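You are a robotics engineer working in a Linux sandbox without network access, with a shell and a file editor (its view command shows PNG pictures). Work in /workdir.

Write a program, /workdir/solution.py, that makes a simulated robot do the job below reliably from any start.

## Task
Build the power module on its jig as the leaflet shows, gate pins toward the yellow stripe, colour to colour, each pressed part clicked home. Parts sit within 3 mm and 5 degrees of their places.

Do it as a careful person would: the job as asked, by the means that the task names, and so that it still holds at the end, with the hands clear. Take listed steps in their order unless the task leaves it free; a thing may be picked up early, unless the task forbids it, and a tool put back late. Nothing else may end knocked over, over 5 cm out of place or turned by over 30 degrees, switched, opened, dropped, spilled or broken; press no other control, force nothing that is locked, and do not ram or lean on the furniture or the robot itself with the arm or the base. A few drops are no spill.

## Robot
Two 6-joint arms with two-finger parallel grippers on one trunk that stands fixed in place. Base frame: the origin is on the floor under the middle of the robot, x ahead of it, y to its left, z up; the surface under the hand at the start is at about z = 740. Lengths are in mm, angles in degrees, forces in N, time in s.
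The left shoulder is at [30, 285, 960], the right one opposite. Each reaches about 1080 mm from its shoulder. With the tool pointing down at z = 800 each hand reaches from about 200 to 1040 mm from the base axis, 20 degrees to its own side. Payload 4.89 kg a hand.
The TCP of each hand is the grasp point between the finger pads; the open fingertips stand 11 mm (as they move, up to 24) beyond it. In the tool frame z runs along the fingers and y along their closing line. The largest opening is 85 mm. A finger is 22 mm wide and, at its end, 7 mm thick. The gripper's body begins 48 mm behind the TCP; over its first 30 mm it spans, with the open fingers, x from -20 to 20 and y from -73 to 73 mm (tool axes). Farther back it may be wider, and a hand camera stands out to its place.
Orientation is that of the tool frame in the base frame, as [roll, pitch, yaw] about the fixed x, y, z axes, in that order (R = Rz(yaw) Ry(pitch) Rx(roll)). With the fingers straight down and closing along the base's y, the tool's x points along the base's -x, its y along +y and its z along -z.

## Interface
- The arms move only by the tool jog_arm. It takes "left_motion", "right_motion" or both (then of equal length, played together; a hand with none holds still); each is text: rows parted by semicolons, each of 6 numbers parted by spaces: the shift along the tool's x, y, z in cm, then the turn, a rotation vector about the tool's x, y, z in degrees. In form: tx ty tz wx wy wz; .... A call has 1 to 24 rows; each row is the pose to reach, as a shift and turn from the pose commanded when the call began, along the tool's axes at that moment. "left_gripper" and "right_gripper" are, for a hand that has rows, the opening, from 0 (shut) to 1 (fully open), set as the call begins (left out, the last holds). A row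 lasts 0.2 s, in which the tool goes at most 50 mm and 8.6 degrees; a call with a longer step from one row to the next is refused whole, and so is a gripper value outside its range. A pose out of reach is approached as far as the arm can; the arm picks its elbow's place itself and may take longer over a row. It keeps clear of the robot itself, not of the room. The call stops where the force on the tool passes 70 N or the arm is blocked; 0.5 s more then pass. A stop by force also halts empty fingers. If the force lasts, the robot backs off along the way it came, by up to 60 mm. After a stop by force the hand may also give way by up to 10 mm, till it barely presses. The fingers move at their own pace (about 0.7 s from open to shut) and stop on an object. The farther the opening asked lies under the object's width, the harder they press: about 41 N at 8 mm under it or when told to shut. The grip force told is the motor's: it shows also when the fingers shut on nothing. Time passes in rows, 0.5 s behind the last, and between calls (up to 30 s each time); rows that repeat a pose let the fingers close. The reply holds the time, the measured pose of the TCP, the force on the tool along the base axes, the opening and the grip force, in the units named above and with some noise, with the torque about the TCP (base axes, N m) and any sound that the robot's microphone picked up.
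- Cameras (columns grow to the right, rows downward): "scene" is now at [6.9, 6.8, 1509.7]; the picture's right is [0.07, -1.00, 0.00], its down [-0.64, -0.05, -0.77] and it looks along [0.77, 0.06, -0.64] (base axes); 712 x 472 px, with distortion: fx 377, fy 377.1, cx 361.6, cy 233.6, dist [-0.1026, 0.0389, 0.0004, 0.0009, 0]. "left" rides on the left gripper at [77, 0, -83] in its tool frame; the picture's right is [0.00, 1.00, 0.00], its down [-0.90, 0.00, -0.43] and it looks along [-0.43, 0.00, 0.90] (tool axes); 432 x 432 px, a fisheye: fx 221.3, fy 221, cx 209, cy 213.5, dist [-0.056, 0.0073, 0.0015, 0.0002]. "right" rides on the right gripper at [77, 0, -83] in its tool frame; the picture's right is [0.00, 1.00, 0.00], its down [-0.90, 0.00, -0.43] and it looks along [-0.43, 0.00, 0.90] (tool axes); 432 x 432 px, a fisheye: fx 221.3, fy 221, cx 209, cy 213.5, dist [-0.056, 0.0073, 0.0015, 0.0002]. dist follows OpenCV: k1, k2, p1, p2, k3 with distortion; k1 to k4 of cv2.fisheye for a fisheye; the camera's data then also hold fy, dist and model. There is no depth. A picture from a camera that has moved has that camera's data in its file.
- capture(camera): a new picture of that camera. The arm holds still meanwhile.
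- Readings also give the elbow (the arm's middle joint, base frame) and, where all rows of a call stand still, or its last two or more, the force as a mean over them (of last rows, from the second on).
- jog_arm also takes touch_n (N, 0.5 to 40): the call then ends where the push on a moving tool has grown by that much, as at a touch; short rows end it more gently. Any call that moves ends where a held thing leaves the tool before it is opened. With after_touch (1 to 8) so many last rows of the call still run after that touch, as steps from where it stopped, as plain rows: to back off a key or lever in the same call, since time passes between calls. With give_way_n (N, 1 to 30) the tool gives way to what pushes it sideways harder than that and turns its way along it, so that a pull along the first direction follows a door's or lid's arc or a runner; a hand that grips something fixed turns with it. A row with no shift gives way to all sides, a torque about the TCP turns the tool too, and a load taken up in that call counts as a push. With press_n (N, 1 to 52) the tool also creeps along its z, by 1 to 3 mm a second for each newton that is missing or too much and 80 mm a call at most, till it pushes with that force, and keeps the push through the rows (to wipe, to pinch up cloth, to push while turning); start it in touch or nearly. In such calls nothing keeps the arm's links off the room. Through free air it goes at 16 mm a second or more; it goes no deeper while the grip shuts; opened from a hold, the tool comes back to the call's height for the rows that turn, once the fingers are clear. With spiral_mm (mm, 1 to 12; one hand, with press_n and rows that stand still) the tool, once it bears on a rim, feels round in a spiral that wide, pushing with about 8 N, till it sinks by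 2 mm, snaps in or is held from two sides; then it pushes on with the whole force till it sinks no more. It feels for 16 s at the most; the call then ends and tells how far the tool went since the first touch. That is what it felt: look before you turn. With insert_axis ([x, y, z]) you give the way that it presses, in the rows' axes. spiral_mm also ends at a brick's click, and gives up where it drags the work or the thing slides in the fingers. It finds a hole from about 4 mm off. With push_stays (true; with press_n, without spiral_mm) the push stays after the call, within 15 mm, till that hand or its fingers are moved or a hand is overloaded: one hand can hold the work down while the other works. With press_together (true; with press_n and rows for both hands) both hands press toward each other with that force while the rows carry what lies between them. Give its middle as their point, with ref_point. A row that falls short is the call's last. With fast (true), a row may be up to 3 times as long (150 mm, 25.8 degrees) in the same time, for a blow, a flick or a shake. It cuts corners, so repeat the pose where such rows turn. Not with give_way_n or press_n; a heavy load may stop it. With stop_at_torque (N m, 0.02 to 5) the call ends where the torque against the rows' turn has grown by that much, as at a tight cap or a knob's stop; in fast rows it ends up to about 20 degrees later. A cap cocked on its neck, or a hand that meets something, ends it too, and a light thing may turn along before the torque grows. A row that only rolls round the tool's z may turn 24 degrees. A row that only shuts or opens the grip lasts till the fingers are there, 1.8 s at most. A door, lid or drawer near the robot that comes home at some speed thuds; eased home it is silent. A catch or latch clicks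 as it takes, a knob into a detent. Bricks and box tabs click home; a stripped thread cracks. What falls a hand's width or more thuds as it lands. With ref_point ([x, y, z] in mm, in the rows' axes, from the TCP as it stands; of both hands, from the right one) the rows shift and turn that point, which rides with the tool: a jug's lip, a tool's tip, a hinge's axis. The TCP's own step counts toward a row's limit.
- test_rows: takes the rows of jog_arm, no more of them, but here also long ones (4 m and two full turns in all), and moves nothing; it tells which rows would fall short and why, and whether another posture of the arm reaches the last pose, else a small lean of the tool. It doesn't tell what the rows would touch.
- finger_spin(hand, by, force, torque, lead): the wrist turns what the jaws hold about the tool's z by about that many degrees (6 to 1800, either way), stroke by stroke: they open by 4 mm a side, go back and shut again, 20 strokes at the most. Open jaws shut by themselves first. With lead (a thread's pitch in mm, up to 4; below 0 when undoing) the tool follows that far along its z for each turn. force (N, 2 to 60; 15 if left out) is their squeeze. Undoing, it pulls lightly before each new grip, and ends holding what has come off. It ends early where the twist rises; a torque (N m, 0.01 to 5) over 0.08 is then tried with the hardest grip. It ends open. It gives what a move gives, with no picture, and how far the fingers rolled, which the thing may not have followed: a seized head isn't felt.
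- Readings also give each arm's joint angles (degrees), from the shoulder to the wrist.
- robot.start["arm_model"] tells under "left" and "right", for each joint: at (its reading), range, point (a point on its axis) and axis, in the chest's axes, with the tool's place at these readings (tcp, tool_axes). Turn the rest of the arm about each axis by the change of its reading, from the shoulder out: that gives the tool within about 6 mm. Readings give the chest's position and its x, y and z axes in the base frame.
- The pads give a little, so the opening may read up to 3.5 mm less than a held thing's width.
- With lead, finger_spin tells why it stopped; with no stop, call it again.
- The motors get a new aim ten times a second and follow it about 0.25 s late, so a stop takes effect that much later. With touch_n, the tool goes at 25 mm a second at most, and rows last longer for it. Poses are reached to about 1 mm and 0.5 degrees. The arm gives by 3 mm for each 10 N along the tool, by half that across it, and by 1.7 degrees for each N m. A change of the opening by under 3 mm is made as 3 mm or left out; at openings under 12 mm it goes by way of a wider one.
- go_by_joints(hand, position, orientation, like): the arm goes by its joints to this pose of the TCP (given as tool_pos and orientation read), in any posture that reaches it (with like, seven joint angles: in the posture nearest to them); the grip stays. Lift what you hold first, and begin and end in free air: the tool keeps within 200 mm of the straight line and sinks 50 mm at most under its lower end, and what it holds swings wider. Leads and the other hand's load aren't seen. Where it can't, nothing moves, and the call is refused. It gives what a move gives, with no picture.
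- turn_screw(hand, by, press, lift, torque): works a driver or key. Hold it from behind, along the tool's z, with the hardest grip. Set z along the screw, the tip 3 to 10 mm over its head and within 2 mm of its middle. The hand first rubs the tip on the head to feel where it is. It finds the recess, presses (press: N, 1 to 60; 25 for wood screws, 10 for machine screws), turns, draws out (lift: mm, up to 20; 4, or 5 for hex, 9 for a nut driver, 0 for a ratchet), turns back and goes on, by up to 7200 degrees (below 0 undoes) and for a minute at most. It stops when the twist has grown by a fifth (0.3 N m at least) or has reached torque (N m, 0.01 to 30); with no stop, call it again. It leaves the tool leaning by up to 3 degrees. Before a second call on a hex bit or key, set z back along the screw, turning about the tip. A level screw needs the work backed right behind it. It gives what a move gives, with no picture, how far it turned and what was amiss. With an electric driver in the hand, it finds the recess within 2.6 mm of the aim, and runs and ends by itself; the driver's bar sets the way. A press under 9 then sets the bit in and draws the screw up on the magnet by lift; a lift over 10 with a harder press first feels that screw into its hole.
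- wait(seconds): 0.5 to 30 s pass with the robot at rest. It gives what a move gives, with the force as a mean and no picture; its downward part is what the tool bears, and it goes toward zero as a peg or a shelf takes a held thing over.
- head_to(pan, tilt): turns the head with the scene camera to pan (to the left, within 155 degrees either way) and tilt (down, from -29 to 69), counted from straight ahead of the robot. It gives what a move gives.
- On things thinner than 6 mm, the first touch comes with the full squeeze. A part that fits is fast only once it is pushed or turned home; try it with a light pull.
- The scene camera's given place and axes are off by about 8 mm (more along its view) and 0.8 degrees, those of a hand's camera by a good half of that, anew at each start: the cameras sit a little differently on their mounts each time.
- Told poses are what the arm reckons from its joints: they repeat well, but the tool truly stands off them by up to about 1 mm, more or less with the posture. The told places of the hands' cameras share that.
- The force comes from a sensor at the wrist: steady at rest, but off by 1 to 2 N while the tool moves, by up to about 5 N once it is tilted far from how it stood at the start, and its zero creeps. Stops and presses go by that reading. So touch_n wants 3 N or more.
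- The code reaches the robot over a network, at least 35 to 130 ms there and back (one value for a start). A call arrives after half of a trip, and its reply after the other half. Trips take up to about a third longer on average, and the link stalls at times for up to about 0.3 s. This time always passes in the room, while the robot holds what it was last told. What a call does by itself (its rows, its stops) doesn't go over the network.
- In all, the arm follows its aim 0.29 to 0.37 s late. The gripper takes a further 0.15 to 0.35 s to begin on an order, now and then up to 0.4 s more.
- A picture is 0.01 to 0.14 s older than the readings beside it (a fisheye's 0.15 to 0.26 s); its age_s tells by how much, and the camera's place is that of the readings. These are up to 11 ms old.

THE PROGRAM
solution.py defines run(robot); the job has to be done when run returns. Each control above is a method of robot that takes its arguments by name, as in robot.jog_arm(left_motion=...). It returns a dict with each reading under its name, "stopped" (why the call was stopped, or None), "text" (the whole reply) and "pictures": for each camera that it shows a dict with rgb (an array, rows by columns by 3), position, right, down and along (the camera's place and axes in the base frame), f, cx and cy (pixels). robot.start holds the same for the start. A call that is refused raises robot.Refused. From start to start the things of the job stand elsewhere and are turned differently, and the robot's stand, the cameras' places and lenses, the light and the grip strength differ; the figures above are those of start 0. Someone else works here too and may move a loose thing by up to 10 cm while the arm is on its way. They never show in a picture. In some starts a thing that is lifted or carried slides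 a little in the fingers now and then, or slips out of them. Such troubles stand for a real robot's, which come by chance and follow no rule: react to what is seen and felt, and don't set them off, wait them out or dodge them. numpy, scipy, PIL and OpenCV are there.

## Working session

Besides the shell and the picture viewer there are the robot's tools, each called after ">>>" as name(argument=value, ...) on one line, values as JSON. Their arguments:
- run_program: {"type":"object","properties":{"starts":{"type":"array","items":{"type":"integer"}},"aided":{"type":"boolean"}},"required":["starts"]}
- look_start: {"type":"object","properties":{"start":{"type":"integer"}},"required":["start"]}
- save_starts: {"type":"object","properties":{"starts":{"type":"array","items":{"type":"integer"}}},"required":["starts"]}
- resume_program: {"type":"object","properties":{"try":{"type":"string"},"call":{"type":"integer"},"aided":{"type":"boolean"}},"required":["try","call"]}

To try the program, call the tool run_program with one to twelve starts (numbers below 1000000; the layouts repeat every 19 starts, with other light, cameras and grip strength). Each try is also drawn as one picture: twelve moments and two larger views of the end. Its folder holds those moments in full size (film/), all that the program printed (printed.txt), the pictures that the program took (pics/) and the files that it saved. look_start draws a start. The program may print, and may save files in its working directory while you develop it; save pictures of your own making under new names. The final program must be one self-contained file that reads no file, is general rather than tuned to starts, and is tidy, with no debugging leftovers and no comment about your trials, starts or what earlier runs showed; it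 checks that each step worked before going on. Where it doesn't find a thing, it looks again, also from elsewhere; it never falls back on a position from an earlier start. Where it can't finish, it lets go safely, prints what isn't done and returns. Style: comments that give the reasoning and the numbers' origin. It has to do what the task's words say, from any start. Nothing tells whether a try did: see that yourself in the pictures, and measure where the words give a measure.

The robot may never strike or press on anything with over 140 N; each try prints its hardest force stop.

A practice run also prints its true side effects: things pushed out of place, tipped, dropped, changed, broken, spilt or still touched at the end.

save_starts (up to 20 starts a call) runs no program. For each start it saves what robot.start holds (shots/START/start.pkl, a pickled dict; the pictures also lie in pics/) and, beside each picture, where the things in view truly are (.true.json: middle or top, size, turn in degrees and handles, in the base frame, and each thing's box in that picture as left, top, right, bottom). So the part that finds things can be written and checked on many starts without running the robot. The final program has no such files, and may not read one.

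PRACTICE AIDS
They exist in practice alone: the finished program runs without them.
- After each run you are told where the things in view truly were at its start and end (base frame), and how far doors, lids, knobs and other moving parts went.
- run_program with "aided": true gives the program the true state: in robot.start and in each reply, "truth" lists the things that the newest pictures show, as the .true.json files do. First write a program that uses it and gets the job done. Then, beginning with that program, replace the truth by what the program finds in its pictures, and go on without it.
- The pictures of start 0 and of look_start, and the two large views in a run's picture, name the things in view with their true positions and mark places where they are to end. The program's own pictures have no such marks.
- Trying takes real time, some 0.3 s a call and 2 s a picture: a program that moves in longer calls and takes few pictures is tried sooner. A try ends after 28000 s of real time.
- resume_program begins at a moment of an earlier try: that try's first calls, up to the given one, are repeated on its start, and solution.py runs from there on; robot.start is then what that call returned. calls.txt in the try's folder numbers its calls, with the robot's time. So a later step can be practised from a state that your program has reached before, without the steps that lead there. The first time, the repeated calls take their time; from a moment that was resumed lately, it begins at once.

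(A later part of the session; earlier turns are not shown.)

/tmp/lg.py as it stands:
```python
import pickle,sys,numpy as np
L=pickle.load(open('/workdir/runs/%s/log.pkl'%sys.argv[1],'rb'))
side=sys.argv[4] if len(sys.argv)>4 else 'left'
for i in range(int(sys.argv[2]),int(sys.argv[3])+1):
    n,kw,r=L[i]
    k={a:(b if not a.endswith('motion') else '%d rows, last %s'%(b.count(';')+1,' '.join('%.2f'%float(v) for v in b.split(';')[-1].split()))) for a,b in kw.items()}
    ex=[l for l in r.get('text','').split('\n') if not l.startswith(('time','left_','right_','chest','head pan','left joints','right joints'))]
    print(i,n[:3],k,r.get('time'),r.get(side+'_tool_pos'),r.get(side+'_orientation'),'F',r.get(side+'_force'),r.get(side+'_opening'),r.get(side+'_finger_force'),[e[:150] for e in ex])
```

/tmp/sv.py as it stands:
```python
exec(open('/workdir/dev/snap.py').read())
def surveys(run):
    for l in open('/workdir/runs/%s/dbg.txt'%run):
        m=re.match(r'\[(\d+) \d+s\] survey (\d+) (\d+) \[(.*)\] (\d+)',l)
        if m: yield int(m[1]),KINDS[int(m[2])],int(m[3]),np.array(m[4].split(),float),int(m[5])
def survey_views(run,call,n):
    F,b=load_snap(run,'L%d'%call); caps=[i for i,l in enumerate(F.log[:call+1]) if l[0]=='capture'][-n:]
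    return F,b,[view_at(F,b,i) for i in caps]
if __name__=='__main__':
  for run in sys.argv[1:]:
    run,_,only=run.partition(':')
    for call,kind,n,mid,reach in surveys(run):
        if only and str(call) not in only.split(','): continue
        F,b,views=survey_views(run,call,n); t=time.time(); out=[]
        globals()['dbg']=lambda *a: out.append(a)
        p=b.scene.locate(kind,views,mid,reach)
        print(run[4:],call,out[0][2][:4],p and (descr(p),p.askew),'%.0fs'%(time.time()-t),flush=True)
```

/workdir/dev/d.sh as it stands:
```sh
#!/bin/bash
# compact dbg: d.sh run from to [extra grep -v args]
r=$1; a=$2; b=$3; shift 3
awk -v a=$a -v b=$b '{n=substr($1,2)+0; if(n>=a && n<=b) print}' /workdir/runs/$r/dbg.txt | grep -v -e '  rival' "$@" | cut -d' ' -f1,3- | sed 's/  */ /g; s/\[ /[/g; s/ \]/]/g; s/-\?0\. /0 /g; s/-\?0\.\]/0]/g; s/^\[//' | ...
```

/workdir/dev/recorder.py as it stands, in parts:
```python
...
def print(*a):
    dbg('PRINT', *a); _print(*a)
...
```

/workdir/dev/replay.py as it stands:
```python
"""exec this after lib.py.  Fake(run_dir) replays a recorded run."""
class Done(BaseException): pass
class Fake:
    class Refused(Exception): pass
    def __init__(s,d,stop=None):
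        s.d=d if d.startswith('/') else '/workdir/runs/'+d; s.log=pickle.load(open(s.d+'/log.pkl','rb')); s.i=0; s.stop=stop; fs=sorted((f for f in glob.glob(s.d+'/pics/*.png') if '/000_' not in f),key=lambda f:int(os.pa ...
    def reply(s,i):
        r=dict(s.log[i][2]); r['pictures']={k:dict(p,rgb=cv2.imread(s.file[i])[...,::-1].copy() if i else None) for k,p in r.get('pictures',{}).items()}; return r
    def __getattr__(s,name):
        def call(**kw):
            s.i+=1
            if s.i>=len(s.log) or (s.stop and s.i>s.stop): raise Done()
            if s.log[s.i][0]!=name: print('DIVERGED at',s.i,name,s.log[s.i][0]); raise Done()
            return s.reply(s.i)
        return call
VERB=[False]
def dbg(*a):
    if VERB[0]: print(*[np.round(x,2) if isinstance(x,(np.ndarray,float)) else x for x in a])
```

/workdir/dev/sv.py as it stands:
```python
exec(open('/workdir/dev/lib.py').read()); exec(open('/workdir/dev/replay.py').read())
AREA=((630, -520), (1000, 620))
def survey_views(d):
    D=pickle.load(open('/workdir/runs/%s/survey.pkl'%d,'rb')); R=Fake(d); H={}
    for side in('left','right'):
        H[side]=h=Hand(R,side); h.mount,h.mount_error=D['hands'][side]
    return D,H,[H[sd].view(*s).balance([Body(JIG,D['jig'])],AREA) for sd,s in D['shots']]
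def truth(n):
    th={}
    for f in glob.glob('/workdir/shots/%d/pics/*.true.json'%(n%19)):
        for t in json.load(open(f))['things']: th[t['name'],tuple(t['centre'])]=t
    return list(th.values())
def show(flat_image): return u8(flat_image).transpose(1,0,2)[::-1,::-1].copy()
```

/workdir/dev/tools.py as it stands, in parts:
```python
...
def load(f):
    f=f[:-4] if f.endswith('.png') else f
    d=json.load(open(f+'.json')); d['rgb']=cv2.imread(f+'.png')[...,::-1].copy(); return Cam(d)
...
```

```bash
cd /workdir; cat src/c_vision.py
```

```text
# ---------------------------------------------------------------------------------------------- seeing

PIXEL_GRID = np.stack(np.meshgrid(np.linspace(0.04, 0.96, 30), np.linspace(0.04, 0.96, 30)), -1).reshape(-1, 2)
SHADED_BENCH = 0.8              # beside a part, the bench shows between 0.6 and 1 of its brightness
MISFIT = 4.0                    # a colour that is two tolerances off counts as simply different


def told_pose(picture):
    u, _, vt = np.linalg.svd(np.array([picture['right'], picture['down'], picture['along']], float).T)
    return pose(u @ vt, picture['position'])


def trace(origin, rays, bodies):
    """Cast rays into the models: the distance to the first hit and the colour there (nan: not known)."""
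    depth = np.full(len(rays), np.inf)
    colour = np.full((len(rays), 3), SHADED_BENCH, np.float32)
    for body in bodies:
        start, local = apply(inverse(body.T), origin), rays @ body.T[:3, :3]
        for solid in body.shape.solids:
            to_middle = (solid.low + solid.high) / 2 - start
            size = np.sum((solid.high - solid.low) ** 2) / 4
            near = np.flatnonzero((local @ to_middle) ** 2 >= to_middle @ to_middle - size)
            if not len(near):
                continue
            slope = local[near] @ solid.normals.T
            with np.errstate(divide='ignore', invalid='ignore'):
                reach = (solid.offsets - solid.normals @ start) / slope
            entering = np.where(slope < 0, reach, -np.inf)
            enter, leave = entering.max(1), np.where(slope >= 0, reach, np.inf).min(1)
            hit = (enter < leave) & (enter > 0) & (enter < depth[near])
            depth[near[hit]] = enter[hit]
            if solid.colour is None:
                colour[near[hit]] = np.nan
            else:                   # the light comes from above: an upright face is half as bright, or less if it shines
                up = np.clip(solid.normals @ body.T[2, :3], 0, 1)[entering[hit].argmax(1), None]
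                shade = 0.38 + 0.66 * up ** 3 if solid.colour == 'brass' else 0.5 + 0.5 * up
                colour[near[hit]] = COLOURS[solid.colour] * shade
    return depth, colour


class View:
    """One picture with the pose of its camera, and the hand in front of it."""

    def __init__(self, picture, T, tool=None, opening=0.0):
        self.T, self.tool, self.opening = T, tool, opening
        self.image = picture['rgb'].astype(np.float32)
        self.size = np.array(self.image.shape[1::-1])
        self.focal = np.array([picture['f'], picture['fy']])
        self.centre = np.array([picture['cx'], picture['cy']])
        self.lens, self.fisheye = np.array(picture['dist'], float), picture['model'] == 'fisheye'

    @property
    def eye(self):
        return self.T[:3, 3]

    @property
    def hand(self):
        return [] if self.tool is None else [Body(s, self.tool) for s in hand_shapes(round(self.opening * 5) / 5)]

    def project(self, points, T=None):
        T = self.T if T is None else T
        q, k = (points - T[:3, 3]) @ T[:3, :3], self.lens
        if self.fisheye:
            radius = np.maximum(np.hypot(q[..., 0], q[..., 1]), 1e-9)
            angle = np.arctan2(radius, q[..., 2])
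            scale = angle * np.polyval([k[3], k[2], k[1], k[0], 1], angle ** 2) / radius
            return q[..., :2] * scale[..., None] * self.focal + self.centre
        a, b = q[..., 0] / q[..., 2], q[..., 1] / q[..., 2]
        r2 = a * a + b * b
        scale = np.polyval([k[4], k[1], k[0], 1], r2)
        return np.stack([a * scale + 2 * k[2] * a * b + k[3] * (r2 + 2 * a * a),
                         b * scale + 2 * k[3] * a * b + k[2] * (r2 + 2 * b * b)], -1) * self.focal + self.centre

    def rays(self, pixels):
        matrix = np.array([[self.focal[0], 0, self.centre[0]], [0, self.focal[1], self.centre[1]], [0, 0, 1]])
        undistort = cv2.fisheye.undistortPoints if self.fisheye else cv2.undistortPoints
        flat = undistort(np.ascontiguousarray(pixels, float).reshape(-1, 1, 2), matrix, self.lens).reshape(-1, 2)
        return unit(np.c_[flat, np.ones(len(flat))]) @ self.T[:3, :3].T

    def shows(self, pixels, margin=3):
        """Whether pixels lie in the picture; a fisheye is black beyond 220 pixels from its middle."""
        inside = np.all((pixels > margin) & (pixels < self.size - 1 - margin), -1)
        return inside & (np.linalg.norm(pixels - self.centre, axis=-1) < 220 - margin) if self.fisheye else inside

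    def sample(self, pixels):
        pixels = pixels.astype(np.float32)
        return cv2.remap(self.image, pixels[..., 0], pixels[..., 1], cv2.INTER_CUBIC)

    def balance(self, bodies, area):
        """Scale the colours so that the bench, as seen inside `area` beside the known things, is (1, 1, 1)."""
        pixels = PIXEL_GRID * self.size
        pixels = pixels[self.shows(pixels)]
        rays = self.rays(pixels)
        points = self.eye + rays * ((BENCH_Z - self.eye[2]) / np.minimum(rays[:, 2:], -1e-6))
        bare = np.isinf(trace(self.eye, rays, self.hand + bodies)[0])
        inside = bare & np.all((points[:, :2] > area[0]) & (points[:, :2] < area[1]), 1)
        colours = self.sample(pixels[None, inside if inside.sum() > 10 else bare])[0]
        self.image /= np.maximum(np.median(colours, 0), 1)
        return self


# Fine fit: the picture is compared with the ray-traced model on short lines across the model's edges.

STEP = 0.5                      # pixels between the samples of such a line
LINE = np.arange(-6, 6.1, STEP)
BLUR = cv2.getGaussianKernel(9, 0.9 / STEP).T       # the cameras blur by about 0.9 pixels


def slopes(profiles):
    smooth = cv2.filter2D(profiles, -1, BLUR, borderType=cv2.BORDER_REPLICATE)
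    return np.gradient(smooth, axis=1)


def peak(scores):
    """Index of each row's maximum, refined by a parabola and counted from the row's middle."""
    rows, best = np.arange(len(scores)), np.clip(scores.argmax(1), 1, scores.shape[1] - 2)
    left, middle, right = scores[rows, best - 1], scores[rows, best], scores[rows, best + 1]
    fraction = np.clip((left - right) / np.minimum(2 * (left - 2 * middle + right), -1e-9), -1, 1)
    return best, best + fraction - scores.shape[1] // 2


class Edges:
    """Where a picture shows the edges of a body, searched within `reach` pixels of where they should be."""

    def __init__(self, view, body, others, reach):
        shape, R = body.shape, body.T[:3, :3]
        self.view = view
        to_eye = unit(apply(inverse(body.T), view.eye) - shape.points)
        front_1, front_2 = np.sum(shape.normals_1 * to_eye, 1) > 0, np.sum(shape.normals_2 * to_eye, 1) > 0
        points = apply(body.T, shape.points)
        pixels = view.project(points)
        chosen = np.flatnonzero(np.where(shape.outline, front_1 != front_2, front_1 | front_2)
                                & view.shows(pixels, reach + 4))
        bodies = [body] + [b for b in view.hand if b.shape is not shape] + [b for b in others if b is not body]
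        if len(chosen):
            sight = points[chosen] - view.eye
            chosen = chosen[trace(view.eye, unit(sight), bodies)[0] > np.linalg.norm(sight, axis=1) - 0.5]
        self.points, self.pixels, self.across = shape.points[chosen], pixels[chosen], np.zeros((len(chosen), 2))
        self.weights, self.expected = np.zeros(len(chosen)), 0
        if len(chosen):
            along = unit(view.project(points[chosen] + 0.1 * shape.tangents[chosen] @ R.T) - self.pixels)
            self.across = along[:, ::-1] * (-1, 1)
            self.search(along, bodies, reach)

    def search(self, along, bodies, reach):
        view, count = self.view, len(self.pixels)
        lines = self.pixels[:, None] + (LINE[:, None] + np.array([-STEP, STEP])[:, None, None, None] / 4) \
            * self.across[:, None]
        model = trace(view.eye, view.rays(lines), bodies)[1].reshape(2, count, len(LINE), 3).mean(0)
        known = ~np.isnan(model[:, 6:-6]).any((1, 2))
        model = slopes(cv2.filter2D(np.nan_to_num(model, nan=0.3), -1, BLUR, borderType=cv2.BORDER_REPLICATE))
        window = np.exp(-LINE ** 2 / 8)[:, None]            # heeds the two pixels on either side of the edge
        template = model * window
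        strength = np.sqrt(np.sum(template * model, (1, 2)))
        extra = int(reach / STEP) + 1
        wide = np.arange(-len(LINE) // 2 + 1 - extra, len(LINE) // 2 + 1 + extra) * STEP
        lines = self.pixels[:, None] + wide[:, None] * self.across[:, None]
        seen = slopes(sum(view.sample(lines + side * along[:, None]) for side in (-0.8, 0, 0.8)) / 3)

        def correlate(profiles):
            windows = np.lib.stride_tricks.sliding_window_view(profiles, len(LINE), axis=1)
            return windows, np.einsum('nkcl,nlc->nk', windows, template)

        windows, scores = correlate(seen)
        best, offset = peak(scores)
        # The window pulls the peak toward a neighbouring edge; the model matched with itself tells by how much.
        own = peak(correlate(np.pad(model, ((0, 0), (3, 3), (0, 0))))[1])[1]
        rows = np.arange(count)
        energy = np.sqrt(np.sum(windows[rows, best] ** 2 * window.T, (1, 2)))
        likeness = scores[rows, best] / np.maximum(energy * strength, 1e-9)
        useful = known & (strength > 0.06) & (np.abs(own) < 1)
        found = useful & (likeness > 0.6) & (energy > 0.25 * strength) & (np.abs(offset) < extra - 0.5)
        self.pixels = self.pixels + ((offset - own) * STEP)[:, None] * self.across
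        self.weights = found * np.clip(np.minimum(energy, strength) / 0.25, 0, 1) * likeness ** 2
        self.expected = int(useful.sum())

    def errors(self, T, camera=None):
        return np.sum((self.view.project(apply(T, self.points), camera) - self.pixels) * self.across, 1)

    def residuals(self, T, camera=None):
        return (self.errors(T, camera) * self.weights)[self.weights > 0]


def solve(residuals, count, reach):
    """Robust least squares from zero; errors beyond a sixth of the search's reach count less and less."""
    return least_squares(residuals, np.zeros(count), loss='cauchy', f_scale=reach / 6, max_nfev=25, xtol=1e-3).x


# How far a fit may stray, as (x, y, z, about x, about y, about z); zero holds that freedom fast.
FLAT = (5, 5, 0, 0, 0, 10)
HELD_FAST = (0, 0, 0, 0, 0, 0)
LEVEL = (2, 2, 2, 0, 0, 2)
FREE = (5, 5, 5, 10, 10, 10)


def fit(body, views, others, spread, axes=np.eye(3), reaches=(4, 2.5, 1.5), riders=()):
    """The pose that lays the edges of a body, and of the `riders` fixed to it, on those in the views.

    Also returns the share of the edges that agree.
    """
    spread, group = np.array(spread, float), [body, *riders]
    free, change = spread > 0, np.zeros(6)
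    others = [b for b in others if b not in group]

    def motion(step):
        total = change.copy()
        total[free] += step
        return nudged(np.eye(4), np.r_[axes @ total[:3], axes @ total[3:]], body.middle)

    for reach in reaches:
        moved = [Body(b.shape, motion(0) @ b.T) for b in group]
        edge_sets = [(Edges(view, now, moved + others, reach), b.T) for view in views for b, now in zip(group, moved)]

        def residuals(step):
            M = motion(step)        # straying by the whole spread weighs like one edge point 0.3 pixels off
            return np.concatenate([edges.residuals(M @ T) for edges, T in edge_sets]
                                  + [0.3 * (change[free] + step) / spread[free]])

        if free.any():
            change[free] += solve(residuals, free.sum(), reach)
    M = motion(0)
    found = sum(np.sum((edges.weights > 0) & (np.abs(edges.errors(M @ T)) < 1)) for edges, T in edge_sets)
    return M @ body.T, found / max(8, sum(edges.expected for edges, _ in edge_sets))


def shading(body, view):
    """Evidence from the faint marks that face the camera: from -1 for each that is absent to 1 for each that shows."""
    evidence = 0.0
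    for normal, dark, light, contrast in body.shape.shades:
        dark, light = apply(body.T, np.array(dark, float)), apply(body.T, np.array(light, float))
        facing = (body.T[:3, :3] @ normal) @ unit(view.eye - dark.mean(0))
        if facing > 0.4:
            dark, light = (view.sample(view.project(points)[None]).mean() for points in (dark, light))
            evidence += facing * np.clip((1 - dark / light) / contrast - 1, -1, 1)
    return evidence


# Coarse search: the picture is laid flat on the bench and matched with the parts' coloured silhouettes.

# Least and most brightness of the dull colours, as multiples of the bench's.  Black parts shine up to 0.7.
SHADES = {'bench': (0.80, 1.25), 'black': (0.1, 0.68), 'well': (0.15, 0.8), 'hole': (0.05, 0.55),
          'cream': (1.25, 2.6), 'silver': (1.33, 2.6), 'nickel': (1.2, 2.6), 'pink': (0.75, 2.1)}


def misfit(image, name):
    """How unlike a colour each pixel is.  Shade and a blur with grey are forgiven, a wrong hue is not."""
    colour, light = COLOURS[name], image.mean(-1)
    darkest, brightest = SHADES.get(name, (0.25 * colour.mean(), 1.35 * colour.mean()))
    tint, tints = colour / colour.mean() - 1, image - light[..., None]
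    depth = np.clip(tints @ tint / (tint @ tint + 1e-3), 0.5 * light, 1.4 * light)
    tolerance = 0.03 + 0.05 * light + 0.08 * depth * np.linalg.norm(tint)
    return np.minimum(np.sum((tints - depth[..., None] * tint) ** 2, -1) / tolerance ** 2
                      + ((light - np.clip(light, darkest, brightest)) / (0.02 + 0.06 * light)) ** 2, MISFIT)


class Flat:
    """Part of a view, projected on the bench.  Columns run along the base's x, rows along its y."""

    def __init__(self, view, middle, reach, step, hiding=()):
        self.view, self.low, self.step = view, np.array(middle[:2], float) - reach, step
        x, y = np.meshgrid(*(low + np.arange(0, 2 * reach, step) for low in self.low))
        self.points = np.stack([x, y, np.full_like(x, BENCH_Z)], -1).astype(float)
        pixels = view.project(self.points)
        self.valid = view.shows(pixels).astype(np.uint8)
        rays = unit(self.points[1::3, 1::3] - view.eye)
        hidden = np.isfinite(trace(view.eye, rays.reshape(-1, 3), view.hand)[0]).reshape(rays.shape[:2])
        self.valid[cv2.dilate(cv2.resize(hidden.astype(np.uint8), x.shape[::-1]), np.ones((5, 5))) > 0] = 0
        for body in hiding:
            self.hide(body)
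        self.image = self.evened(view.sample(pixels))
        self.misfit = functools.lru_cache(maxsize=None)(lambda name: misfit(self.image, name))
        self.unexpected = self.misfit('bench')

    def evened(self, image):
        """The image without the soft shadows and the sheen, which spread over 20 mm and more."""
        light = image.mean(-1)
        grey = (self.valid > 0) & (np.ptp(image, axis=-1) < 0.15 * light) & (light > 0.7) & (light < 1.35)
        small = cv2.resize(np.dstack([image, np.ones_like(light)]) * grey[..., None], None, fx=0.25, fy=0.25,
                           interpolation=cv2.INTER_AREA)
        small = cv2.GaussianBlur(small, (0, 0), 20 / self.step / 4) + 0.005
        return image / cv2.resize(small[..., :3] / small[..., 3:], light.shape[::-1])

    def cells(self, points):
        """Where points in the room fall in this image, as (column, row)."""
        eye = self.view.eye
        scale = (eye[2] - BENCH_Z) / np.maximum(eye[2] - points[..., 2:], 1)
        return (eye[:2] + (points[..., :2] - eye[:2]) * scale - self.low) / self.step

    def paint(self, image, body, value_of, corner=(0, 0)):
        """Fill the outline of each of the body's solids, the highest last."""
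        placed = [(apply(body.T, solid.corners), solid) for solid in body.shape.solids]
        for corners, solid in sorted(placed, key=lambda item: item[0][:, 2].max() + item[1].mark):
            if not solid.mark or body.T[2, 2] > 0.5:
                cells = self.cells(corners) - corner
                middle = cells.mean(0)          # the fill takes in its border: draw it in by 0.4 cells
                cells -= 0.4 * unit(cells - middle)
                cv2.fillConvexPoly(image, cv2.convexHull(np.round(cells * 16).astype(np.int32)), value_of(solid),
                                   shift=4)

    def silhouette(self, body, grown=0.0):
        mask = np.zeros_like(self.valid)
        self.paint(mask, body, lambda solid: 1)
        return cv2.dilate(mask, np.ones((2 * round(grown / self.step) + 1,) * 2)) > 0

    def hide(self, body):
        self.valid[self.silhouette(body, 1.5)] = 0

    def expect(self, bodies):
        """Take these bodies into the background, so that a part on top of them shows by what it changes."""
        names, labels = list(COLOURS), np.zeros_like(self.valid)
        for body in bodies:
            self.paint(labels, body, lambda solid: names.index(solid.colour or 'bench'))
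        self.unexpected = np.min([np.where(cv2.dilate(np.uint8(labels == i), np.ones((3, 3))), self.misfit(names[i]), MISFIT)
                                  for i in np.unique(labels)], 0)
        return self

    def shows(self, place):
        column, row = np.round((place - self.low) / self.step).astype(int)
        return self.valid[row, column] > 0

    def gain(self, name):
        """From -1 where the background shows to +1 where this colour does; 0 where neither or nothing is seen."""
        return ((self.unexpected - self.misfit(name)) * self.valid / MISFIT).astype(np.float32)

    def in_sight(self, body):
        """The share of a body's outline that this view shows."""
        whole = cv2.contourArea(cv2.convexHull(self.cells(apply(body.T, body.shape.corners)).astype(np.float32)))
        return np.count_nonzero(self.silhouette(body) * self.valid) / whole

    def likeness(self, body, only=None):
        """How far the body's outline is filled with its colours, or with one of them (1), rather than bare bench (-1)."""
        names = sorted({solid.colour for solid in body.shape.solids})
        labels = np.zeros_like(self.valid)
        self.paint(labels, body, lambda solid: (names.index(solid.colour) + 1) * (only in (None, solid.colour)))
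        return sum(self.gain(name)[labels == i + 1].sum() for i, name in enumerate(names)) \
            / max(1, np.count_nonzero(labels * self.valid))

    def seeds(self, kind):
        """Middles of the patches that have the kind's colour and could be as large as it."""
        sizes, footprint = np.sort(kind.high - kind.low), np.prod((kind.high - kind.low)[:2])
        mask = (self.gain(kind.colour) > 0.3).astype(np.uint8)
        mask = cv2.morphologyEx(mask, cv2.MORPH_CLOSE, np.ones((3, 3)))
        seeds = []
        for width in (7, 1):        # first without the thin shadows that may join a dark part to its neighbours
            cores = cv2.morphologyEx(mask, cv2.MORPH_OPEN, np.ones((math.ceil(width / self.step) | 1,) * 2))
            _, _, stats, middles = cv2.connectedComponentsWithStats(cores)
            seeds += [place for area, place in zip(stats[1:, 4] * self.step ** 2, self.low + middles[1:] * self.step)
                      if 0.2 * footprint < area < 6 * sizes[1] * sizes[2] and all(math.dist(place, s) > 4 for s in seeds)]
        return seeds

    def match(self, kind, seed, heights=None, slack=None):
        """The best resting poses of a kind near a seed: a list of (explained mm2, share explained, pose)."""
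        names = sorted({solid.colour for solid in kind.solids})
        half = int((1.45 * kind.radius + 6) / self.step) + 2
        slack = int((0.35 * kind.radius + 3 if slack is None else slack) / self.step) + 1
        middle = np.round((seed - self.low) / self.step).astype(int)
        maps = [cv2.getRectSubPix(np.pad(self.gain(name), 1), (2 * (half + slack) + 1,) * 2, tuple(middle + 1.0))
                for name in names]
        ring_map = -np.maximum(maps[names.index(kind.colour)], 0)       # its colour must not go on around it
        eye, results = self.view.eye, []
        for rest, height in itertools.product(kind.rests, heights or kind.risers):
            shrink = 1 - (apply(kind.resting(rest, 0, 0, 0, height), kind.middle)[2] - BENCH_Z) / (eye[2] - BENCH_Z)
            place = eye[:2] + (self.low + middle * self.step - eye[:2]) * shrink

            def tried(yaw):
                T = kind.resting(rest, *place, yaw, height)
                labels = np.zeros((2 * half + 1,) * 2, np.uint8)
                self.paint(labels, Body(kind, T), lambda solid: names.index(solid.colour) + 1, middle - half)
                ring = (cv2.dilate(labels, np.ones((5, 5))) > 0) & (labels == 0)
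                score = sum(cv2.matchTemplate(gain, mask.astype(np.float32), cv2.TM_CCORR) for gain, mask in
                            [(ring_map, ring)] + [(gain, labels == i + 1) for i, gain in enumerate(maps)])
                _, best, _, cell = cv2.minMaxLoc(score)
                T = shift(*(np.array(cell) - slack) * self.step * shrink, 0) @ T
                return best * self.step ** 2, best / max(1, np.count_nonzero(labels)), T, yaw

            span = 360 if abs(rest[2, 2]) < 0.5 else (kind.turns + (360,))[1]
            coarse = 15 if kind.radius < 40 else 7.5
            best = max(map(tried, np.arange(0, span, coarse)), key=lambda r: r[0])
            yaws = [best[3] + d for d in (0, -coarse / 3, coarse / 3)]
            for turned in range(0, span, 90):       # the sides of a part may differ little
                results.append(max((tried(yaw + turned) for yaw in yaws), key=lambda r: r[0])[:3])
        return sorted(results, key=lambda r: -r[0])


# Search in all six freedoms, for a part that has fallen on something.

@functools.lru_cache(maxsize=None)
def surface(kind, count=50):
    """Points on a part as it shows from its six sides: their places, their normals times their areas, their colours."""
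    random, size, rows = np.random.default_rng(0), kind.high - kind.low, []
    for normal in np.vstack([np.eye(3), -np.eye(3)]):
        eye, area = kind.middle + 5000 * normal, size.prod() / abs(size @ normal) / count
        rays = unit(random.uniform(kind.low, kind.high, (count, 3)) - eye)
        depths = np.array([trace(eye, rays, [Body(Shape([solid], 1e4), np.eye(4))])[0] for solid in kind.solids])
        for ray, depth, solid in zip(rays, depths.min(0), np.take(kind.solids, depths.argmin(0))):
            if np.isfinite(depth):
                weight = 4 if solid.colour == kind.telltale else 1
                rows.append((eye + depth * ray - kind.middle, normal * area * weight, list(COLOURS).index(solid.colour)))
    return tuple(map(np.array, zip(*rows)))


def tumbled_pose(kind, flats, middle, reach, random):
    """The pose in which a part explains most of what is unexpected in the views: a swarm of guesses closes in on it."""
    points, normals, colours = surface(kind)
    used, colours = np.unique(colours, return_inverse=True)
    names = [list(COLOURS)[index] for index in used]
    gains = [np.array([flat.gain(name) for name in names]) for flat in flats]

    def shown(flat, gain, places, colour):
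        cells = np.clip(np.round(flat.cells(places)).astype(int), 0, len(flat.valid) - 1)
        return gain[colour, cells[..., 1], cells[..., 0]]

    def scores(places, turns):
        placed = places[:, None] + points @ turns.transpose(0, 2, 1)
        score = np.minimum(placed[..., 2].min(1) - BENCH_Z + 2, 0) * 20 * kind.radius       # not through the bench
        for flat, gain in zip(flats, gains):
            facing = np.einsum('nij,ni->nj', turns, unit(flat.view.eye - places)) @ normals.T
            score += np.sum(np.maximum(facing, 0) * shown(flat, gain, placed, colours), 1)
        return score

    # It begins at points that have the part's colour in every view, half of the guesses lying as the part can rest.
    places = random.uniform((*(middle[:2] - reach), BENCH_Z), (*(middle[:2] + reach), BENCH_Z + 75), (300000, 3))
    colour = names.index(kind.telltale or kind.colour)
    places = places[np.argsort(-sum(shown(flat, gain, places, colour) for flat, gain in zip(flats, gains)))[:3000]]
    rests = np.array([turn(Z, random.uniform(0, 360)) @ kind.rests[i % len(kind.rests)] for i in range(1500)])[:, :3, :3]
    turns = random.permutation(np.concatenate([rests, rests if kind.large else Rotation.random(1500, random).as_matrix()]))
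    for scale in 0.78 ** np.arange(14):
        places = places + random.normal(0, 0.3 * scale * kind.radius, places.shape) * (1, 1, 0.3 if kind.large else 1)
        turns = Rotation.from_rotvec(random.normal(0, 0.3 * scale, places.shape)).as_matrix() @ turns
        score = np.concatenate(list(map(scores, np.split(places, 10), np.split(turns, 10))))    # in lots, to spare memory
        best = np.repeat(np.argsort(-score)[:200], 15)
        places, turns = places[best], turns[best]
    return pose(turns[0], places[0]) @ shift(*-kind.middle)
```

```bash
cd /workdir; cat /tmp/g1.py; ls runs/024_start23/pics | head -50 | tr '\n' ' '; cat dev/snap.py
```

```text
exec(open('/tmp/sv.py').read().split("if __name__")[0])
def show(run,k,p,half=110,size=330):
    call,kind,n,mid,reach=list(surveys(run))[k]; F,b,views=survey_views(run,call,n); sc=b.scene; ims=[];g=[]
    for v in views:
        fl=Flat(v,p,half,1.0+kind.large,[sc.easel]).expect(sc.props+sc.module+sc.loose)
        ims.append(cv2.resize(u8(fl.image),(size,size),interpolation=cv2.INTER_CUBIC)); g.append(cv2.resize(u8(np.repeat((fl.gain(kind.colour)[...,None]+1)*1.2,3,2)),(size,size)))
    save(grid(ims+g,3)); return b,views,kind
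000_left.json 000_left.png 000_right.json 000_right.png 000_scene.json 000_scene.png 004_left.json 004_left.png 006_left.json 006_left.png 008_left.json 008_left.png 011_left.json 011_left.png 013_left.json 013_left.png 015_left.json 015_left.png 019_right.json 019_right.png 022_right.json 022_right.png 024_right.json 024_right.png 027_right.json 027_right.png 030_right.json 030_right.png 032_right.json 032_right.png 035_right.json 035_right.png 037_right.json 037_right.png 040_right.json 040_right.png 042_right.json 042_right.png 045_right.json 045_right.png 047_right.json 047_right.png 053_left.json 053_left.png 055_left.json 055_left.png 058_left.json 058_left.png 060_left.json 060_left.png exec(open('/workdir/dev/lib.py').read()); exec(open('/workdir/dev/replay.py').read())
def load_snap(run,n):
    F=Fake(run); b=Builder(F); d=pickle.load(open(F.d+'/snap%s.pkl'%n,'rb'))
    def body(r):
        if isinstance(r[0],tuple): return plain_block(r[1],2*r[0][0],2*r[0][1],r[0][2])
        return Body(JIG if r[0]<0 else KINDS[r[0]],r[1])
    for k in ('module','loose','props','strays'): setattr(b.scene,k,[body(r) for r in d[k]])
    b.scene.easel=body(d['easel']); b.scene.outline=d['outline']
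    for h,(m,e) in zip(b.hands,d['hands']): h.mounts=m; h.mount_error=e; mean=np.mean(m,0); h.mount=pose(Rotation.from_matrix(mean[:3,:3]).as_matrix(),mean[:3,3])
    return F,b
def view_at(F,b,i):
    while F.log[i][0]!='capture': i-=1
    side=F.log[i][1]['camera']; j=i
    while side+'_opening' not in F.log[j][2]: j-=1
    return b.scene.balanced(b.hands[side=='right'].view(F.reply(i)['pictures'][side],F.log[j][2][side+'_opening']))
```

```bash
cd /workdir; python3 - <<'P'
import glob,cv2,numpy as np
fs=[f for f in sorted(glob.glob('runs/024_start23/pics/*.png')) if int(f.split('/')[-1][:3]) in (58,68,78,90,142,287)]
print(fs)
ims=[cv2.imread(f) for f in fs]
while len(ims)%3: ims.append(ims[0]*0)
cv2.imwrite('/tmp/a.png',np.vstack([np.hstack(ims[i:i+3]) for i in range(0,len(ims),3)]))
P
```

```text
['runs/024_start23/pics/058_left.png', 'runs/024_start23/pics/068_left.png', 'runs/024_start23/pics/090_left.png', 'runs/024_start23/pics/142_left.png']
```

View /tmp/a.png

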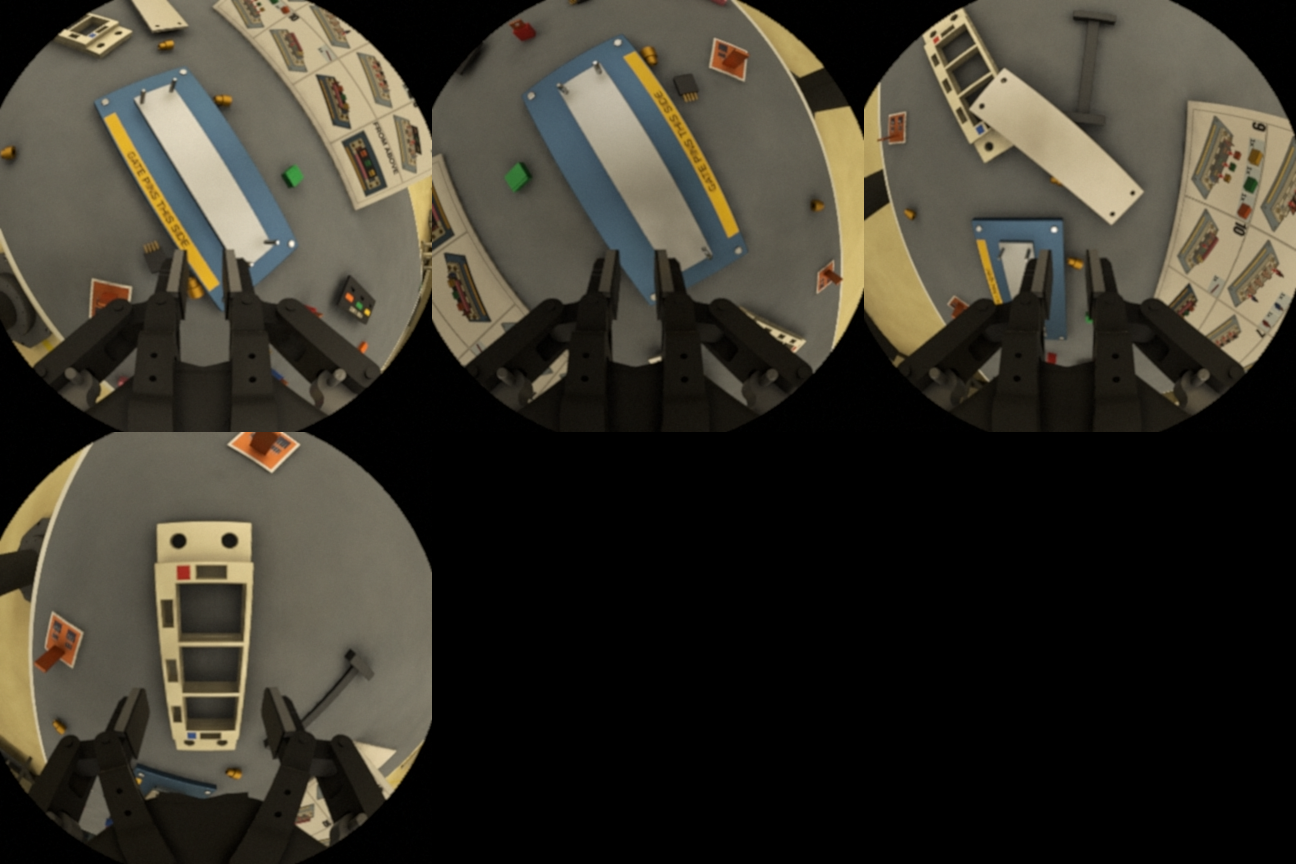

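```bash
cd /workdir; for r in 31 24 34 25; do echo "== $r"; grep -n PRINT runs/024_start$r/dbg.txt; done; echo; dev/d.sh 024_start34 50 150 -e dropped -e stray | grep -v -e 'press' -e 'heard' | awk '/=====/{f=1} f' | head -60
```

```text
== 31
271:[220 430s] PRINT the fingers did not get hold of the bushing as they should
595:[710 1358s] PRINT The module is built.
== 24
161:[109 217s] PRINT the fingers did not get hold of the bushing as they should
527:[683 1266s] PRINT The module is built.
== 34
255:[65 149s] PRINT the baseplate slipped out of the fingers
267:[77 168s] PRINT the baseplate slipped out of the fingers
301:[133 296s] PRINT the baseplate slipped out of the fingers
347:[197 418s] PRINT the bushing does not lie as it seemed to
662:[701 1383s] PRINT the green cover slipped out of the fingers
772:[826 1602s] PRINT The module is built.
== 25
290:[65 157s] PRINT the baseplate slipped out of the fingers
428:[273 578s] PRINT the bushing slipped out of the fingers
447:[299 625s] PRINT the bushing slipped out of the fingers
728:[757 1492s] PRINT The module is built.

56 ===== 0 baseplate
56 plan baseplate stops 0 left w 52.0 lean 0.0 0.0 to [819.07 -49.98 758.] merit 2.15 2
59 found baseplate 1.71 [934.75 269.3 754.5]
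59 plan baseplate stops 0 left w 52.0 lean 0.0 0.0 to [819.07 -49.98 758.] merit 2.14 2
61 hover fit True [1.46] 1.95 [934.88 268.97 754.5]
63 at grasp False [0.03 0.02 -0.11] [-0.1 0.1 -0.09]
65 PRINT the baseplate slipped out of the fingers
68 found baseplate 1.47 [947.04 270.51 754.5]
68 plan baseplate stops 0 left w 52.0 lean 0.0 0.0 to [819.07 -49.98 758.] merit 2.26 2
70 found baseplate 1.68 [947.06 270.11 754.5]
70 plan baseplate stops 0 left w 52.0 lean 0.0 0.0 to [819.07 -49.98 758.] merit 2.26 2
72 hover fit True [1.47] 1.94 [947.34 270.46 754.5]
74 at grasp False [0.02 -0.14 -0.51] [-0.1 -0.3 -0.03]
77 PRINT the baseplate slipped out of the fingers
86 survey 1 3 [851.76 31.96 795.36] 110
86 located baseplate [1.21 1.21 1.21 1.21 1.1 1.1] [846.67 7.98 774.15] [0.1 0.17 0.98]
86 -> 1.21 True [846.67 7.98 774.15] 54.98
92 survey 1 3 [846.67 7.98 774.15] 30
92 located baseplate [0.73 0.73 0.68 0.68 0.63 0.59] [840.55 -1.42 769.2] [0.14 0.14 0.98]
94 found bushing 1.64 [787.52 90.07 746.9]
104 survey 1 3 [818.98 20.02 740] 80
104 located baseplate [1.23 1.23 1.23 1.23 1.22 1.22] [846.57 8.68 773.67] [0.1 0.17 0.98]
104 -> 1.23 True [846.57 8.68 773.67] 55.0
110 survey 1 3 [846.57 8.68 773.67] 30
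110 located baseplate [1.22 1.22 1.22 1.22 1.22 1.22] [846.54 8.06 773.74] [0.1 0.18 0.98]
110 -> 1.22 True [846.54 8.06 773.74] 55.12
110 plan baseplate stops 1 left w 52.0 lean 8.54 6.26 to [772. 548. 740] merit 3.14 11
114 at grasp False [0.27 -0.3 0.41] [0.25 -0.01 0]
121 set down True 7.35 [1.2 -0.8 -2.7]
123 plan baseplate stops 0 left w 52.0 lean 0.0 0.0 to [819.07 -49.98 758.] merit 2.25 2
125 found baseplate 1.72 [772.45 548.2 742.5]
125 plan baseplate stops 0 left w 52.0 lean 0.0 0.0 to [819.07 -49.98 758.] merit 2.25 2
128 hover fit True [1.46] 1.93 [772.71 548.31 742.5]
130 at grasp False [-0.23 -0.23 -0.11] [0.1 0 0.1]
133 PRINT the baseplate slipped out of the fingers
136 found baseplate 1.16 [791.06 325.1 742.5]
136 plan baseplate stops 0 left w 52.0 lean 0.0 0.0 to [819.07 -49.98 758.] merit 1.31 2
138 found baseplate 1.31 [791.61 325.02 742.5]
138 plan baseplate stops 0 left w 52.0 lean 0.0 0.0 to [819.07 -49.98 758.] merit 1.29 2
140 hover fit True [1.13] 1.67 [791.05 324.92 742.5]
142 at grasp False [-0.36 -0.17 -0.31] [-0.1 0.1 -0.05]
146 in hand 0.92 [-0.16 -0.66 -5.43] [13.44 0.1 0]
146 module 0.95 [0.15 0.29 0] -0.05
148 feel [0.01 0.25 2.83] F [-0.5 -0.5 -2.9] o 51.5
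```

```bash
cd /workdir; python3 /tmp/lg.py 024_start34 64 65; python3 /tmp/lg.py 024_start34 75 77;  python3 /tmp/lg.py 024_start34 131 133; python3 /tmp/lg.py 024_start25 63 65;python3 /tmp/lg.py 024_start23 64 66; python3 /tmp/lg.py 024_start23 86 88; echo; dev/d.sh 024_start31 205 232 -e dropped -e stray; echo;  dev/d.sh 024_start24 96 120 -e dropped -e stray; grep -h slipped runs/01[0-7]*/dbg.txt | sed 's/.*PRINT//' | sort | uniq -c
```

```text
64 jog {'left_motion': '1 rows, last 0.00 0.00 0.00 0.00 0.00 0.00', 'left_gripper': 0.0} 147.4 [935.0, 269.0, 769.4] [180.0, -0.1, 89.9] F [0.4, -1.0, 0.5] 52.1 35.6 []
65 jog {'left_motion': '1 rows, last 0.01 0.01 -4.08 0.02 0.04 -0.04'} 148.6 [935.2, 268.8, 810.5] [180.0, -0.1, 89.9] F [0.4, -0.5, -0.3] 41.6 0.0 ['stopped in row 1 (left hand): the held thing left the tool; the commanded pose is now the measured one']
75 jog {'left_motion': '1 rows, last 0.00 0.00 0.00 0.00 0.00 0.00', 'left_gripper': 0.0} 162.3 [947.3, 270.5, 769.7] [179.8, 0.3, 83.1] F [0.3, -0.9, 0.4] 52.1 35.2 []
76 jog {'left_motion': '1 rows, last -0.01 0.01 -4.06 -0.11 -0.13 -0.01'} 163.3 [947.4, 271.0, 808.8] [180.0, 0.3, 83.1] F [-0.2, -0.7, -4.3] 52.1 35.7 []
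77 jog {'left_motion': '24 rows, last -32.04 -8.53 0.11 -0.89 0.27 -179.49'} 168.3 [833.2, -14.5, 810.9] [179.9, 0.3, -110.7] F [0.6, -0.4, 0.4] 29.7 1.8 ['stopped in row 23 (left hand): the held thing left the tool; the commanded pose is now the measured one']
131 jog {'left_motion': '1 rows, last 0.00 0.00 0.00 0.00 0.00 0.00', 'left_gripper': 0.0} 292.8 [772.7, 547.9, 761.3] [-179.9, 0.0, 150.0] F [-0.4, -0.9, 0.1] 52.1 35.9 []
132 jog {'left_motion': '2 rows, last -0.01 -0.02 -4.87 0.04 -0.00 -0.02'} 293.9 [772.7, 548.2, 809.9] [-179.9, 0.0, 149.9] F [0.0, -0.6, -4.9] 52.1 36.2 []
133 jog {'left_motion': '18 rows, last -33.93 -49.43 0.05 -0.06 -0.10 -120.10'} 296.5 [795.5, 258.8, 809.5] [179.8, 0.1, -151.6] F [0.6, -0.5, -0.3] 0.0 19.3 ['stopped in row 8 (left hand): the held thing left the tool; the commanded pose is now the measured one']
63 jog {'left_motion': '1 rows, last 0.00 0.00 0.00 0.00 0.00 0.00', 'left_gripper': 0.0} 150.8 [900.8, 367.9, 769.1] [179.8, -0.1, 73.7] F [0.1, 0.2, 0.5] 52.1 38.1 []
64 jog {'left_motion': '1 rows, last 0.01 0.02 -4.09 -0.07 0.04 -0.05'} 151.8 [900.7, 367.9, 809.5] [179.8, -0.1, 73.7] F [0.5, 0.0, -3.9] 52.1 37.4 []
65 jog {'left_motion': '24 rows, last -25.74 -0.23 -0.06 -0.29 -0.24 178.55'} 156.7 [838.6, 162.5, 810.3] [180.0, 0.0, -135.4] F [0.4, 0.5, 0.3] 0.0 23.4 ['stopped in row 21 (left hand): the held thing left the tool; the commanded pose is now the measured one']
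64 jog {'left_motion': '1 rows, last 0.00 0.00 0.00 0.00 0.00 0.00', 'left_gripper': 0.0} 143.6 [902.9, 240.9, 769.5] [180.0, 0.2, 83.8] F [-0.1, -0.3, 0.8] 51.9 30.5 []
65 jog {'left_motion': '1 rows, last -0.00 0.00 -4.07 0.07 -0.09 0.06'} 144.5 [902.9, 241.0, 809.7] [-179.8, 0.3, 83.8] F [0.1, 0.1, -3.7] 51.9 30.3 []
66 jog {'left_motion': '24 rows, last -28.75 -4.93 0.11 -0.65 -0.06 -178.92'} 147.0 [872.3, 133.2, 809.4] [-180.0, 0.0, 152.8] F [0.3, 0.2, 0.7] 2.4 2.2 ['stopped in row 10 (left hand): the held thing left the tool; the commanded pose is now the measured one']
86 jog {'touch_n': 3.5, 'left_motion': '6 rows, last -0.00 0.01 1.20 0.01 0.03 0.05'} 190.7 [861.5, 164.6, 773.5] [179.9, 0.1, 137.8] F [0.3, -0.4, 0.5] 61.5 0.1 []
87 jog {'left_motion': '1 rows, last 0.00 0.00 0.00 0.00 0.00 0.00', 'left_gripper': 0.0} 192.7 [861.5, 164.6, 773.5] [179.6, 0.0, 137.7] F [0.0, -0.1, 0.4] 52.5 30.4 []
88 jog {'left_motion': '2 rows, last -0.01 0.01 -4.84 -0.21 0.03 0.00'} 194.1 [861.5, 165.1, 822.4] [179.7, 0.0, 137.7] F [-0.1, 0.6, 0.0] 31.2 1.7 ['stopped in row 2 (left hand): the held thing left the tool; the commanded pose is now the measured one']

209 heard snap
209 press 30 True 0.62 -0.48 [-7.68 1.38 23.73] lean 0 1.0 clicks 1
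210 ===== 5 bushing
211 plan bushing stops 1 left w 13.8 lean 30.0 60.0 to [748. 116. 740.05] merit 2.35 16
213 found bushing 1.6 [1024.06 216.25 746.9]
213 plan bushing stops 1 left w 13.8 lean 30.0 60.0 to [748. 116. 740.05] merit 2.35 16
215 hover fit True [1.22] 1.44 [1023.97 216.18 746.9]
217 at grasp False [-0.45 0.1 -0.54] [-0.05 -0.2 -0.09]
218 opening 0.0 13.8
220 PRINT the fingers did not get hold of the bushing as they should
228 survey 10 3 [1023.97 216.18 746.9] 45
228 located bushing [1.26 1.26 1.26 1.26 1.26 1.26] [1029.81 211.84 746.9] [0 1. 0]
228 -> 1.26 False [1029.81 211.84 746.9] -143.64
228 plan bushing stops 1 left w 13.8 lean 45.0 45.0 to [748. 116. 740.05] merit 2.76 24
231 at grasp False [-0.53 0.45 0.23] [0.22 0 0.18]

99 press 6 True -0.98 -1.08 [-1.94 0.11 5.35] lean 0 16.0 clicks 0
100 ===== 2 bushing
100 plan bushing stops 1 left w 13.8 lean 30.0 60.0 to [760 236. 740.05] merit 2.42 14
102 found bushing 1.47 [914.36 90.01 746.9]
102 plan bushing stops 1 left w 13.8 lean 30.0 60.0 to [760 236. 740.05] merit 2.4 14
104 hover fit True [1.09] 1.7 [913.12 88.64 746.9]
106 at grasp False [-0.12 0.28 0.2] [-0.08 0 0.21]
107 opening 0.0 13.8
109 PRINT the fingers did not get hold of the bushing as they should
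116 survey 10 3 [913.12 88.64 746.9] 45
116 located bushing [1.27 1.27 1.27 1.27 1.26 1.26] [920.46 87.87 745.48] [-0.84 -0.55 0.01]
116 -> 1.27 True [920.46 87.87 745.48] -139.98
116 plan bushing stops 1 left w 13.8 lean 32.06 59.65 to [760 236. 740.05] merit 1.32 18
119 at grasp False [-0.96 -0.26 -1.02] [0.06 -0.05 -0.09]
      1  the baseplate slipped out of the fingers
      1  the blue terminal slipped out of the fingers
      2  the bushing slipped out of the fingers
      2  the green cover slipped out of the fingers
      4  the header slipped out of the fingers
      1  the lid slipped out of the fingers
      1  the orange cover slipped out of the fingers
      1  the shorting bar slipped out of the fingers
      1  the substrate slipped out of the fingers
      1  the yellow cover slipped out of the fingers
```

```bash
cd /workdir; python3 - <<'P'
import pickle,glob,numpy as np
for d in sorted(glob.glob('runs/01[5-7]*')+glob.glob('runs/024*')):
    try: L=pickle.load(open(d+'/log.pkl','rb'))
    except Exception as e: continue
    first=None
    for i,(n,kw,r) in enumerate(L):
        if kw.get('left_gripper')==0 and 50<r.get('left_opening',0)<54:
            first=(i,r['left_tool_pos'][2],r['left_finger_force'],[ (L[j][2].get('left_opening'),L[j][2].get('left_finger_force')) for j in (i+1,i+2)]);break
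    slips=[(i,L[i-1][2].get('left_opening') if 'left_motion' in kw else L[i-1][2].get('right_opening')) for i,(n,kw,r) in enumerate(L) if 'left the tool' in str(r.get('stopped'))]
    print(d[5:],first,slips)
P
```

```text
015_start2 (64, 769.7, 42.9, [(51.9, 42.9), (51.9, 42.0)]) []
015_start4 (64, 769.4, 30.2, [(52.0, 30.8), (52.0, 30.3)]) [(718, 22.0)]
016_start10 (63, 769.1, 38.3, [(52.1, 38.5), (52.1, 38.5)]) []
016_start11 (64, 769.4, 32.9, [(52.0, 32.9), (52.0, 32.2)]) [(329, 2.9)]
016_start12 (64, 769.4, 44.2, [(52.0, 44.8), (52.0, 44.8)]) []
016_start14 (63, 769.6, 32.2, [(52.0, 32.4), (52.0, 32.6)]) []
016_start15 (64, 769.0, 33.5, [(51.9, 33.5), (51.9, 33.0)]) []
016_start16 (63, 769.3, 38.7, [(52.0, 38.5), (52.0, 38.8)]) [(143, 13.6), (510, 18.0)]
016_start18 (64, 770.6, 40.5, [(51.8, 40.7), (51.8, 40.0)]) []
016_start19 (64, 769.5, 38.5, [(41.6, 0.1), (0.0, 29.3)]) [(65, 51.9)]
016_start20 (64, 768.9, 34.1, [(52.0, 34.5), (52.0, 34.9)]) [(469, 18.0)]
016_start22 (63, 769.1, 43.2, [(52.0, 43.2), (52.0, 43.8)]) [(729, 10.9)]
016_start7 (63, 769.3, 38.4, [(52.0, 38.9), (52.0, 38.5)]) []
016_start9 (63, 769.4, 32.6, [(51.9, 32.3), (51.9, 33.2)]) [(409, 17.9)]
017_start10 (64, 769.7, 38.6, [(52.1, 39.0), (52.1, 39.2)]) [(366, 18.1), (562, 46.8), (635, 22.1)]
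017_start12 (65, 769.2, 44.3, [(52.0, 44.4), (52.0, 44.4)]) [(508, 55.6), (524, 55.9), (540, 55.9)]
017_start13 (64, 769.4, 43.4, [(52.1, 43.7), (52.1, 43.4)]) []
017_start15 (64, 769.1, 33.7, [(51.9, 33.6), (51.9, 33.5)]) []
017_start17 (64, 769.5, 36.8, [(52.0, 36.7), (52.0, 36.5)]) [(533, 55.9), (548, 56.4)]
017_start18 (64, 771.0, 40.2, [(51.8, 40.5), (51.8, 40.5)]) []
017_start5 (64, 768.6, 40.9, [(51.9, 40.5), (51.9, 40.3)]) []
017_start6 (63, 769.2, 42.3, [(52.1, 42.8), (52.1, 42.9)]) []
017_start7 (63, 769.3, 38.2, [(52.0, 38.9), (52.0, 38.6)]) [(534, 22.1), (535, 0.0), (583, 22.1)]
017_start8 (65, 768.6, 43.7, [(51.9, 43.8), (51.9, 43.5)]) []
017_start9 (64, 769.4, 32.5, [(51.9, 32.6), (51.9, 32.5)]) []
024_start21 (64, 769.7, 42.9, [(52.0, 42.2), (52.0, 42.7)]) []
024_start23 (64, 769.5, 30.5, [(51.9, 30.3), (2.4, 2.2)]) [(66, 51.9), (88, 52.5)]
024_start24 (64, 769.3, 33.9, [(52.0, 33.2), (52.0, 33.4)]) []
024_start25 (63, 769.1, 38.1, [(52.1, 37.4), (0.0, 23.4)]) [(65, 52.1), (273, 17.5), (299, 14.1)]
024_start26 (64, 769.1, 36.6, [(51.9, 36.5), (51.9, 37.4)]) []
024_start28 (64, 769.2, 35.2, [(52.1, 35.3), (52.1, 35.4)]) []
024_start31 (65, 769.6, 41.1, [(51.9, 42.3), (51.9, 41.5)]) []
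024_start34 (64, 769.4, 35.6, [(41.6, 0.0), (0.0, 27.3)]) [(65, 52.1), (77, 52.1), (133, 52.1), (701, 22.1)]
024_start36 (63, 769.0, 39.0, [(51.8, 38.6), (51.8, 38.5)]) []
024_start57 (64, 769.4, 36.2, [(51.8, 36.5), (51.8, 36.6)]) []
```

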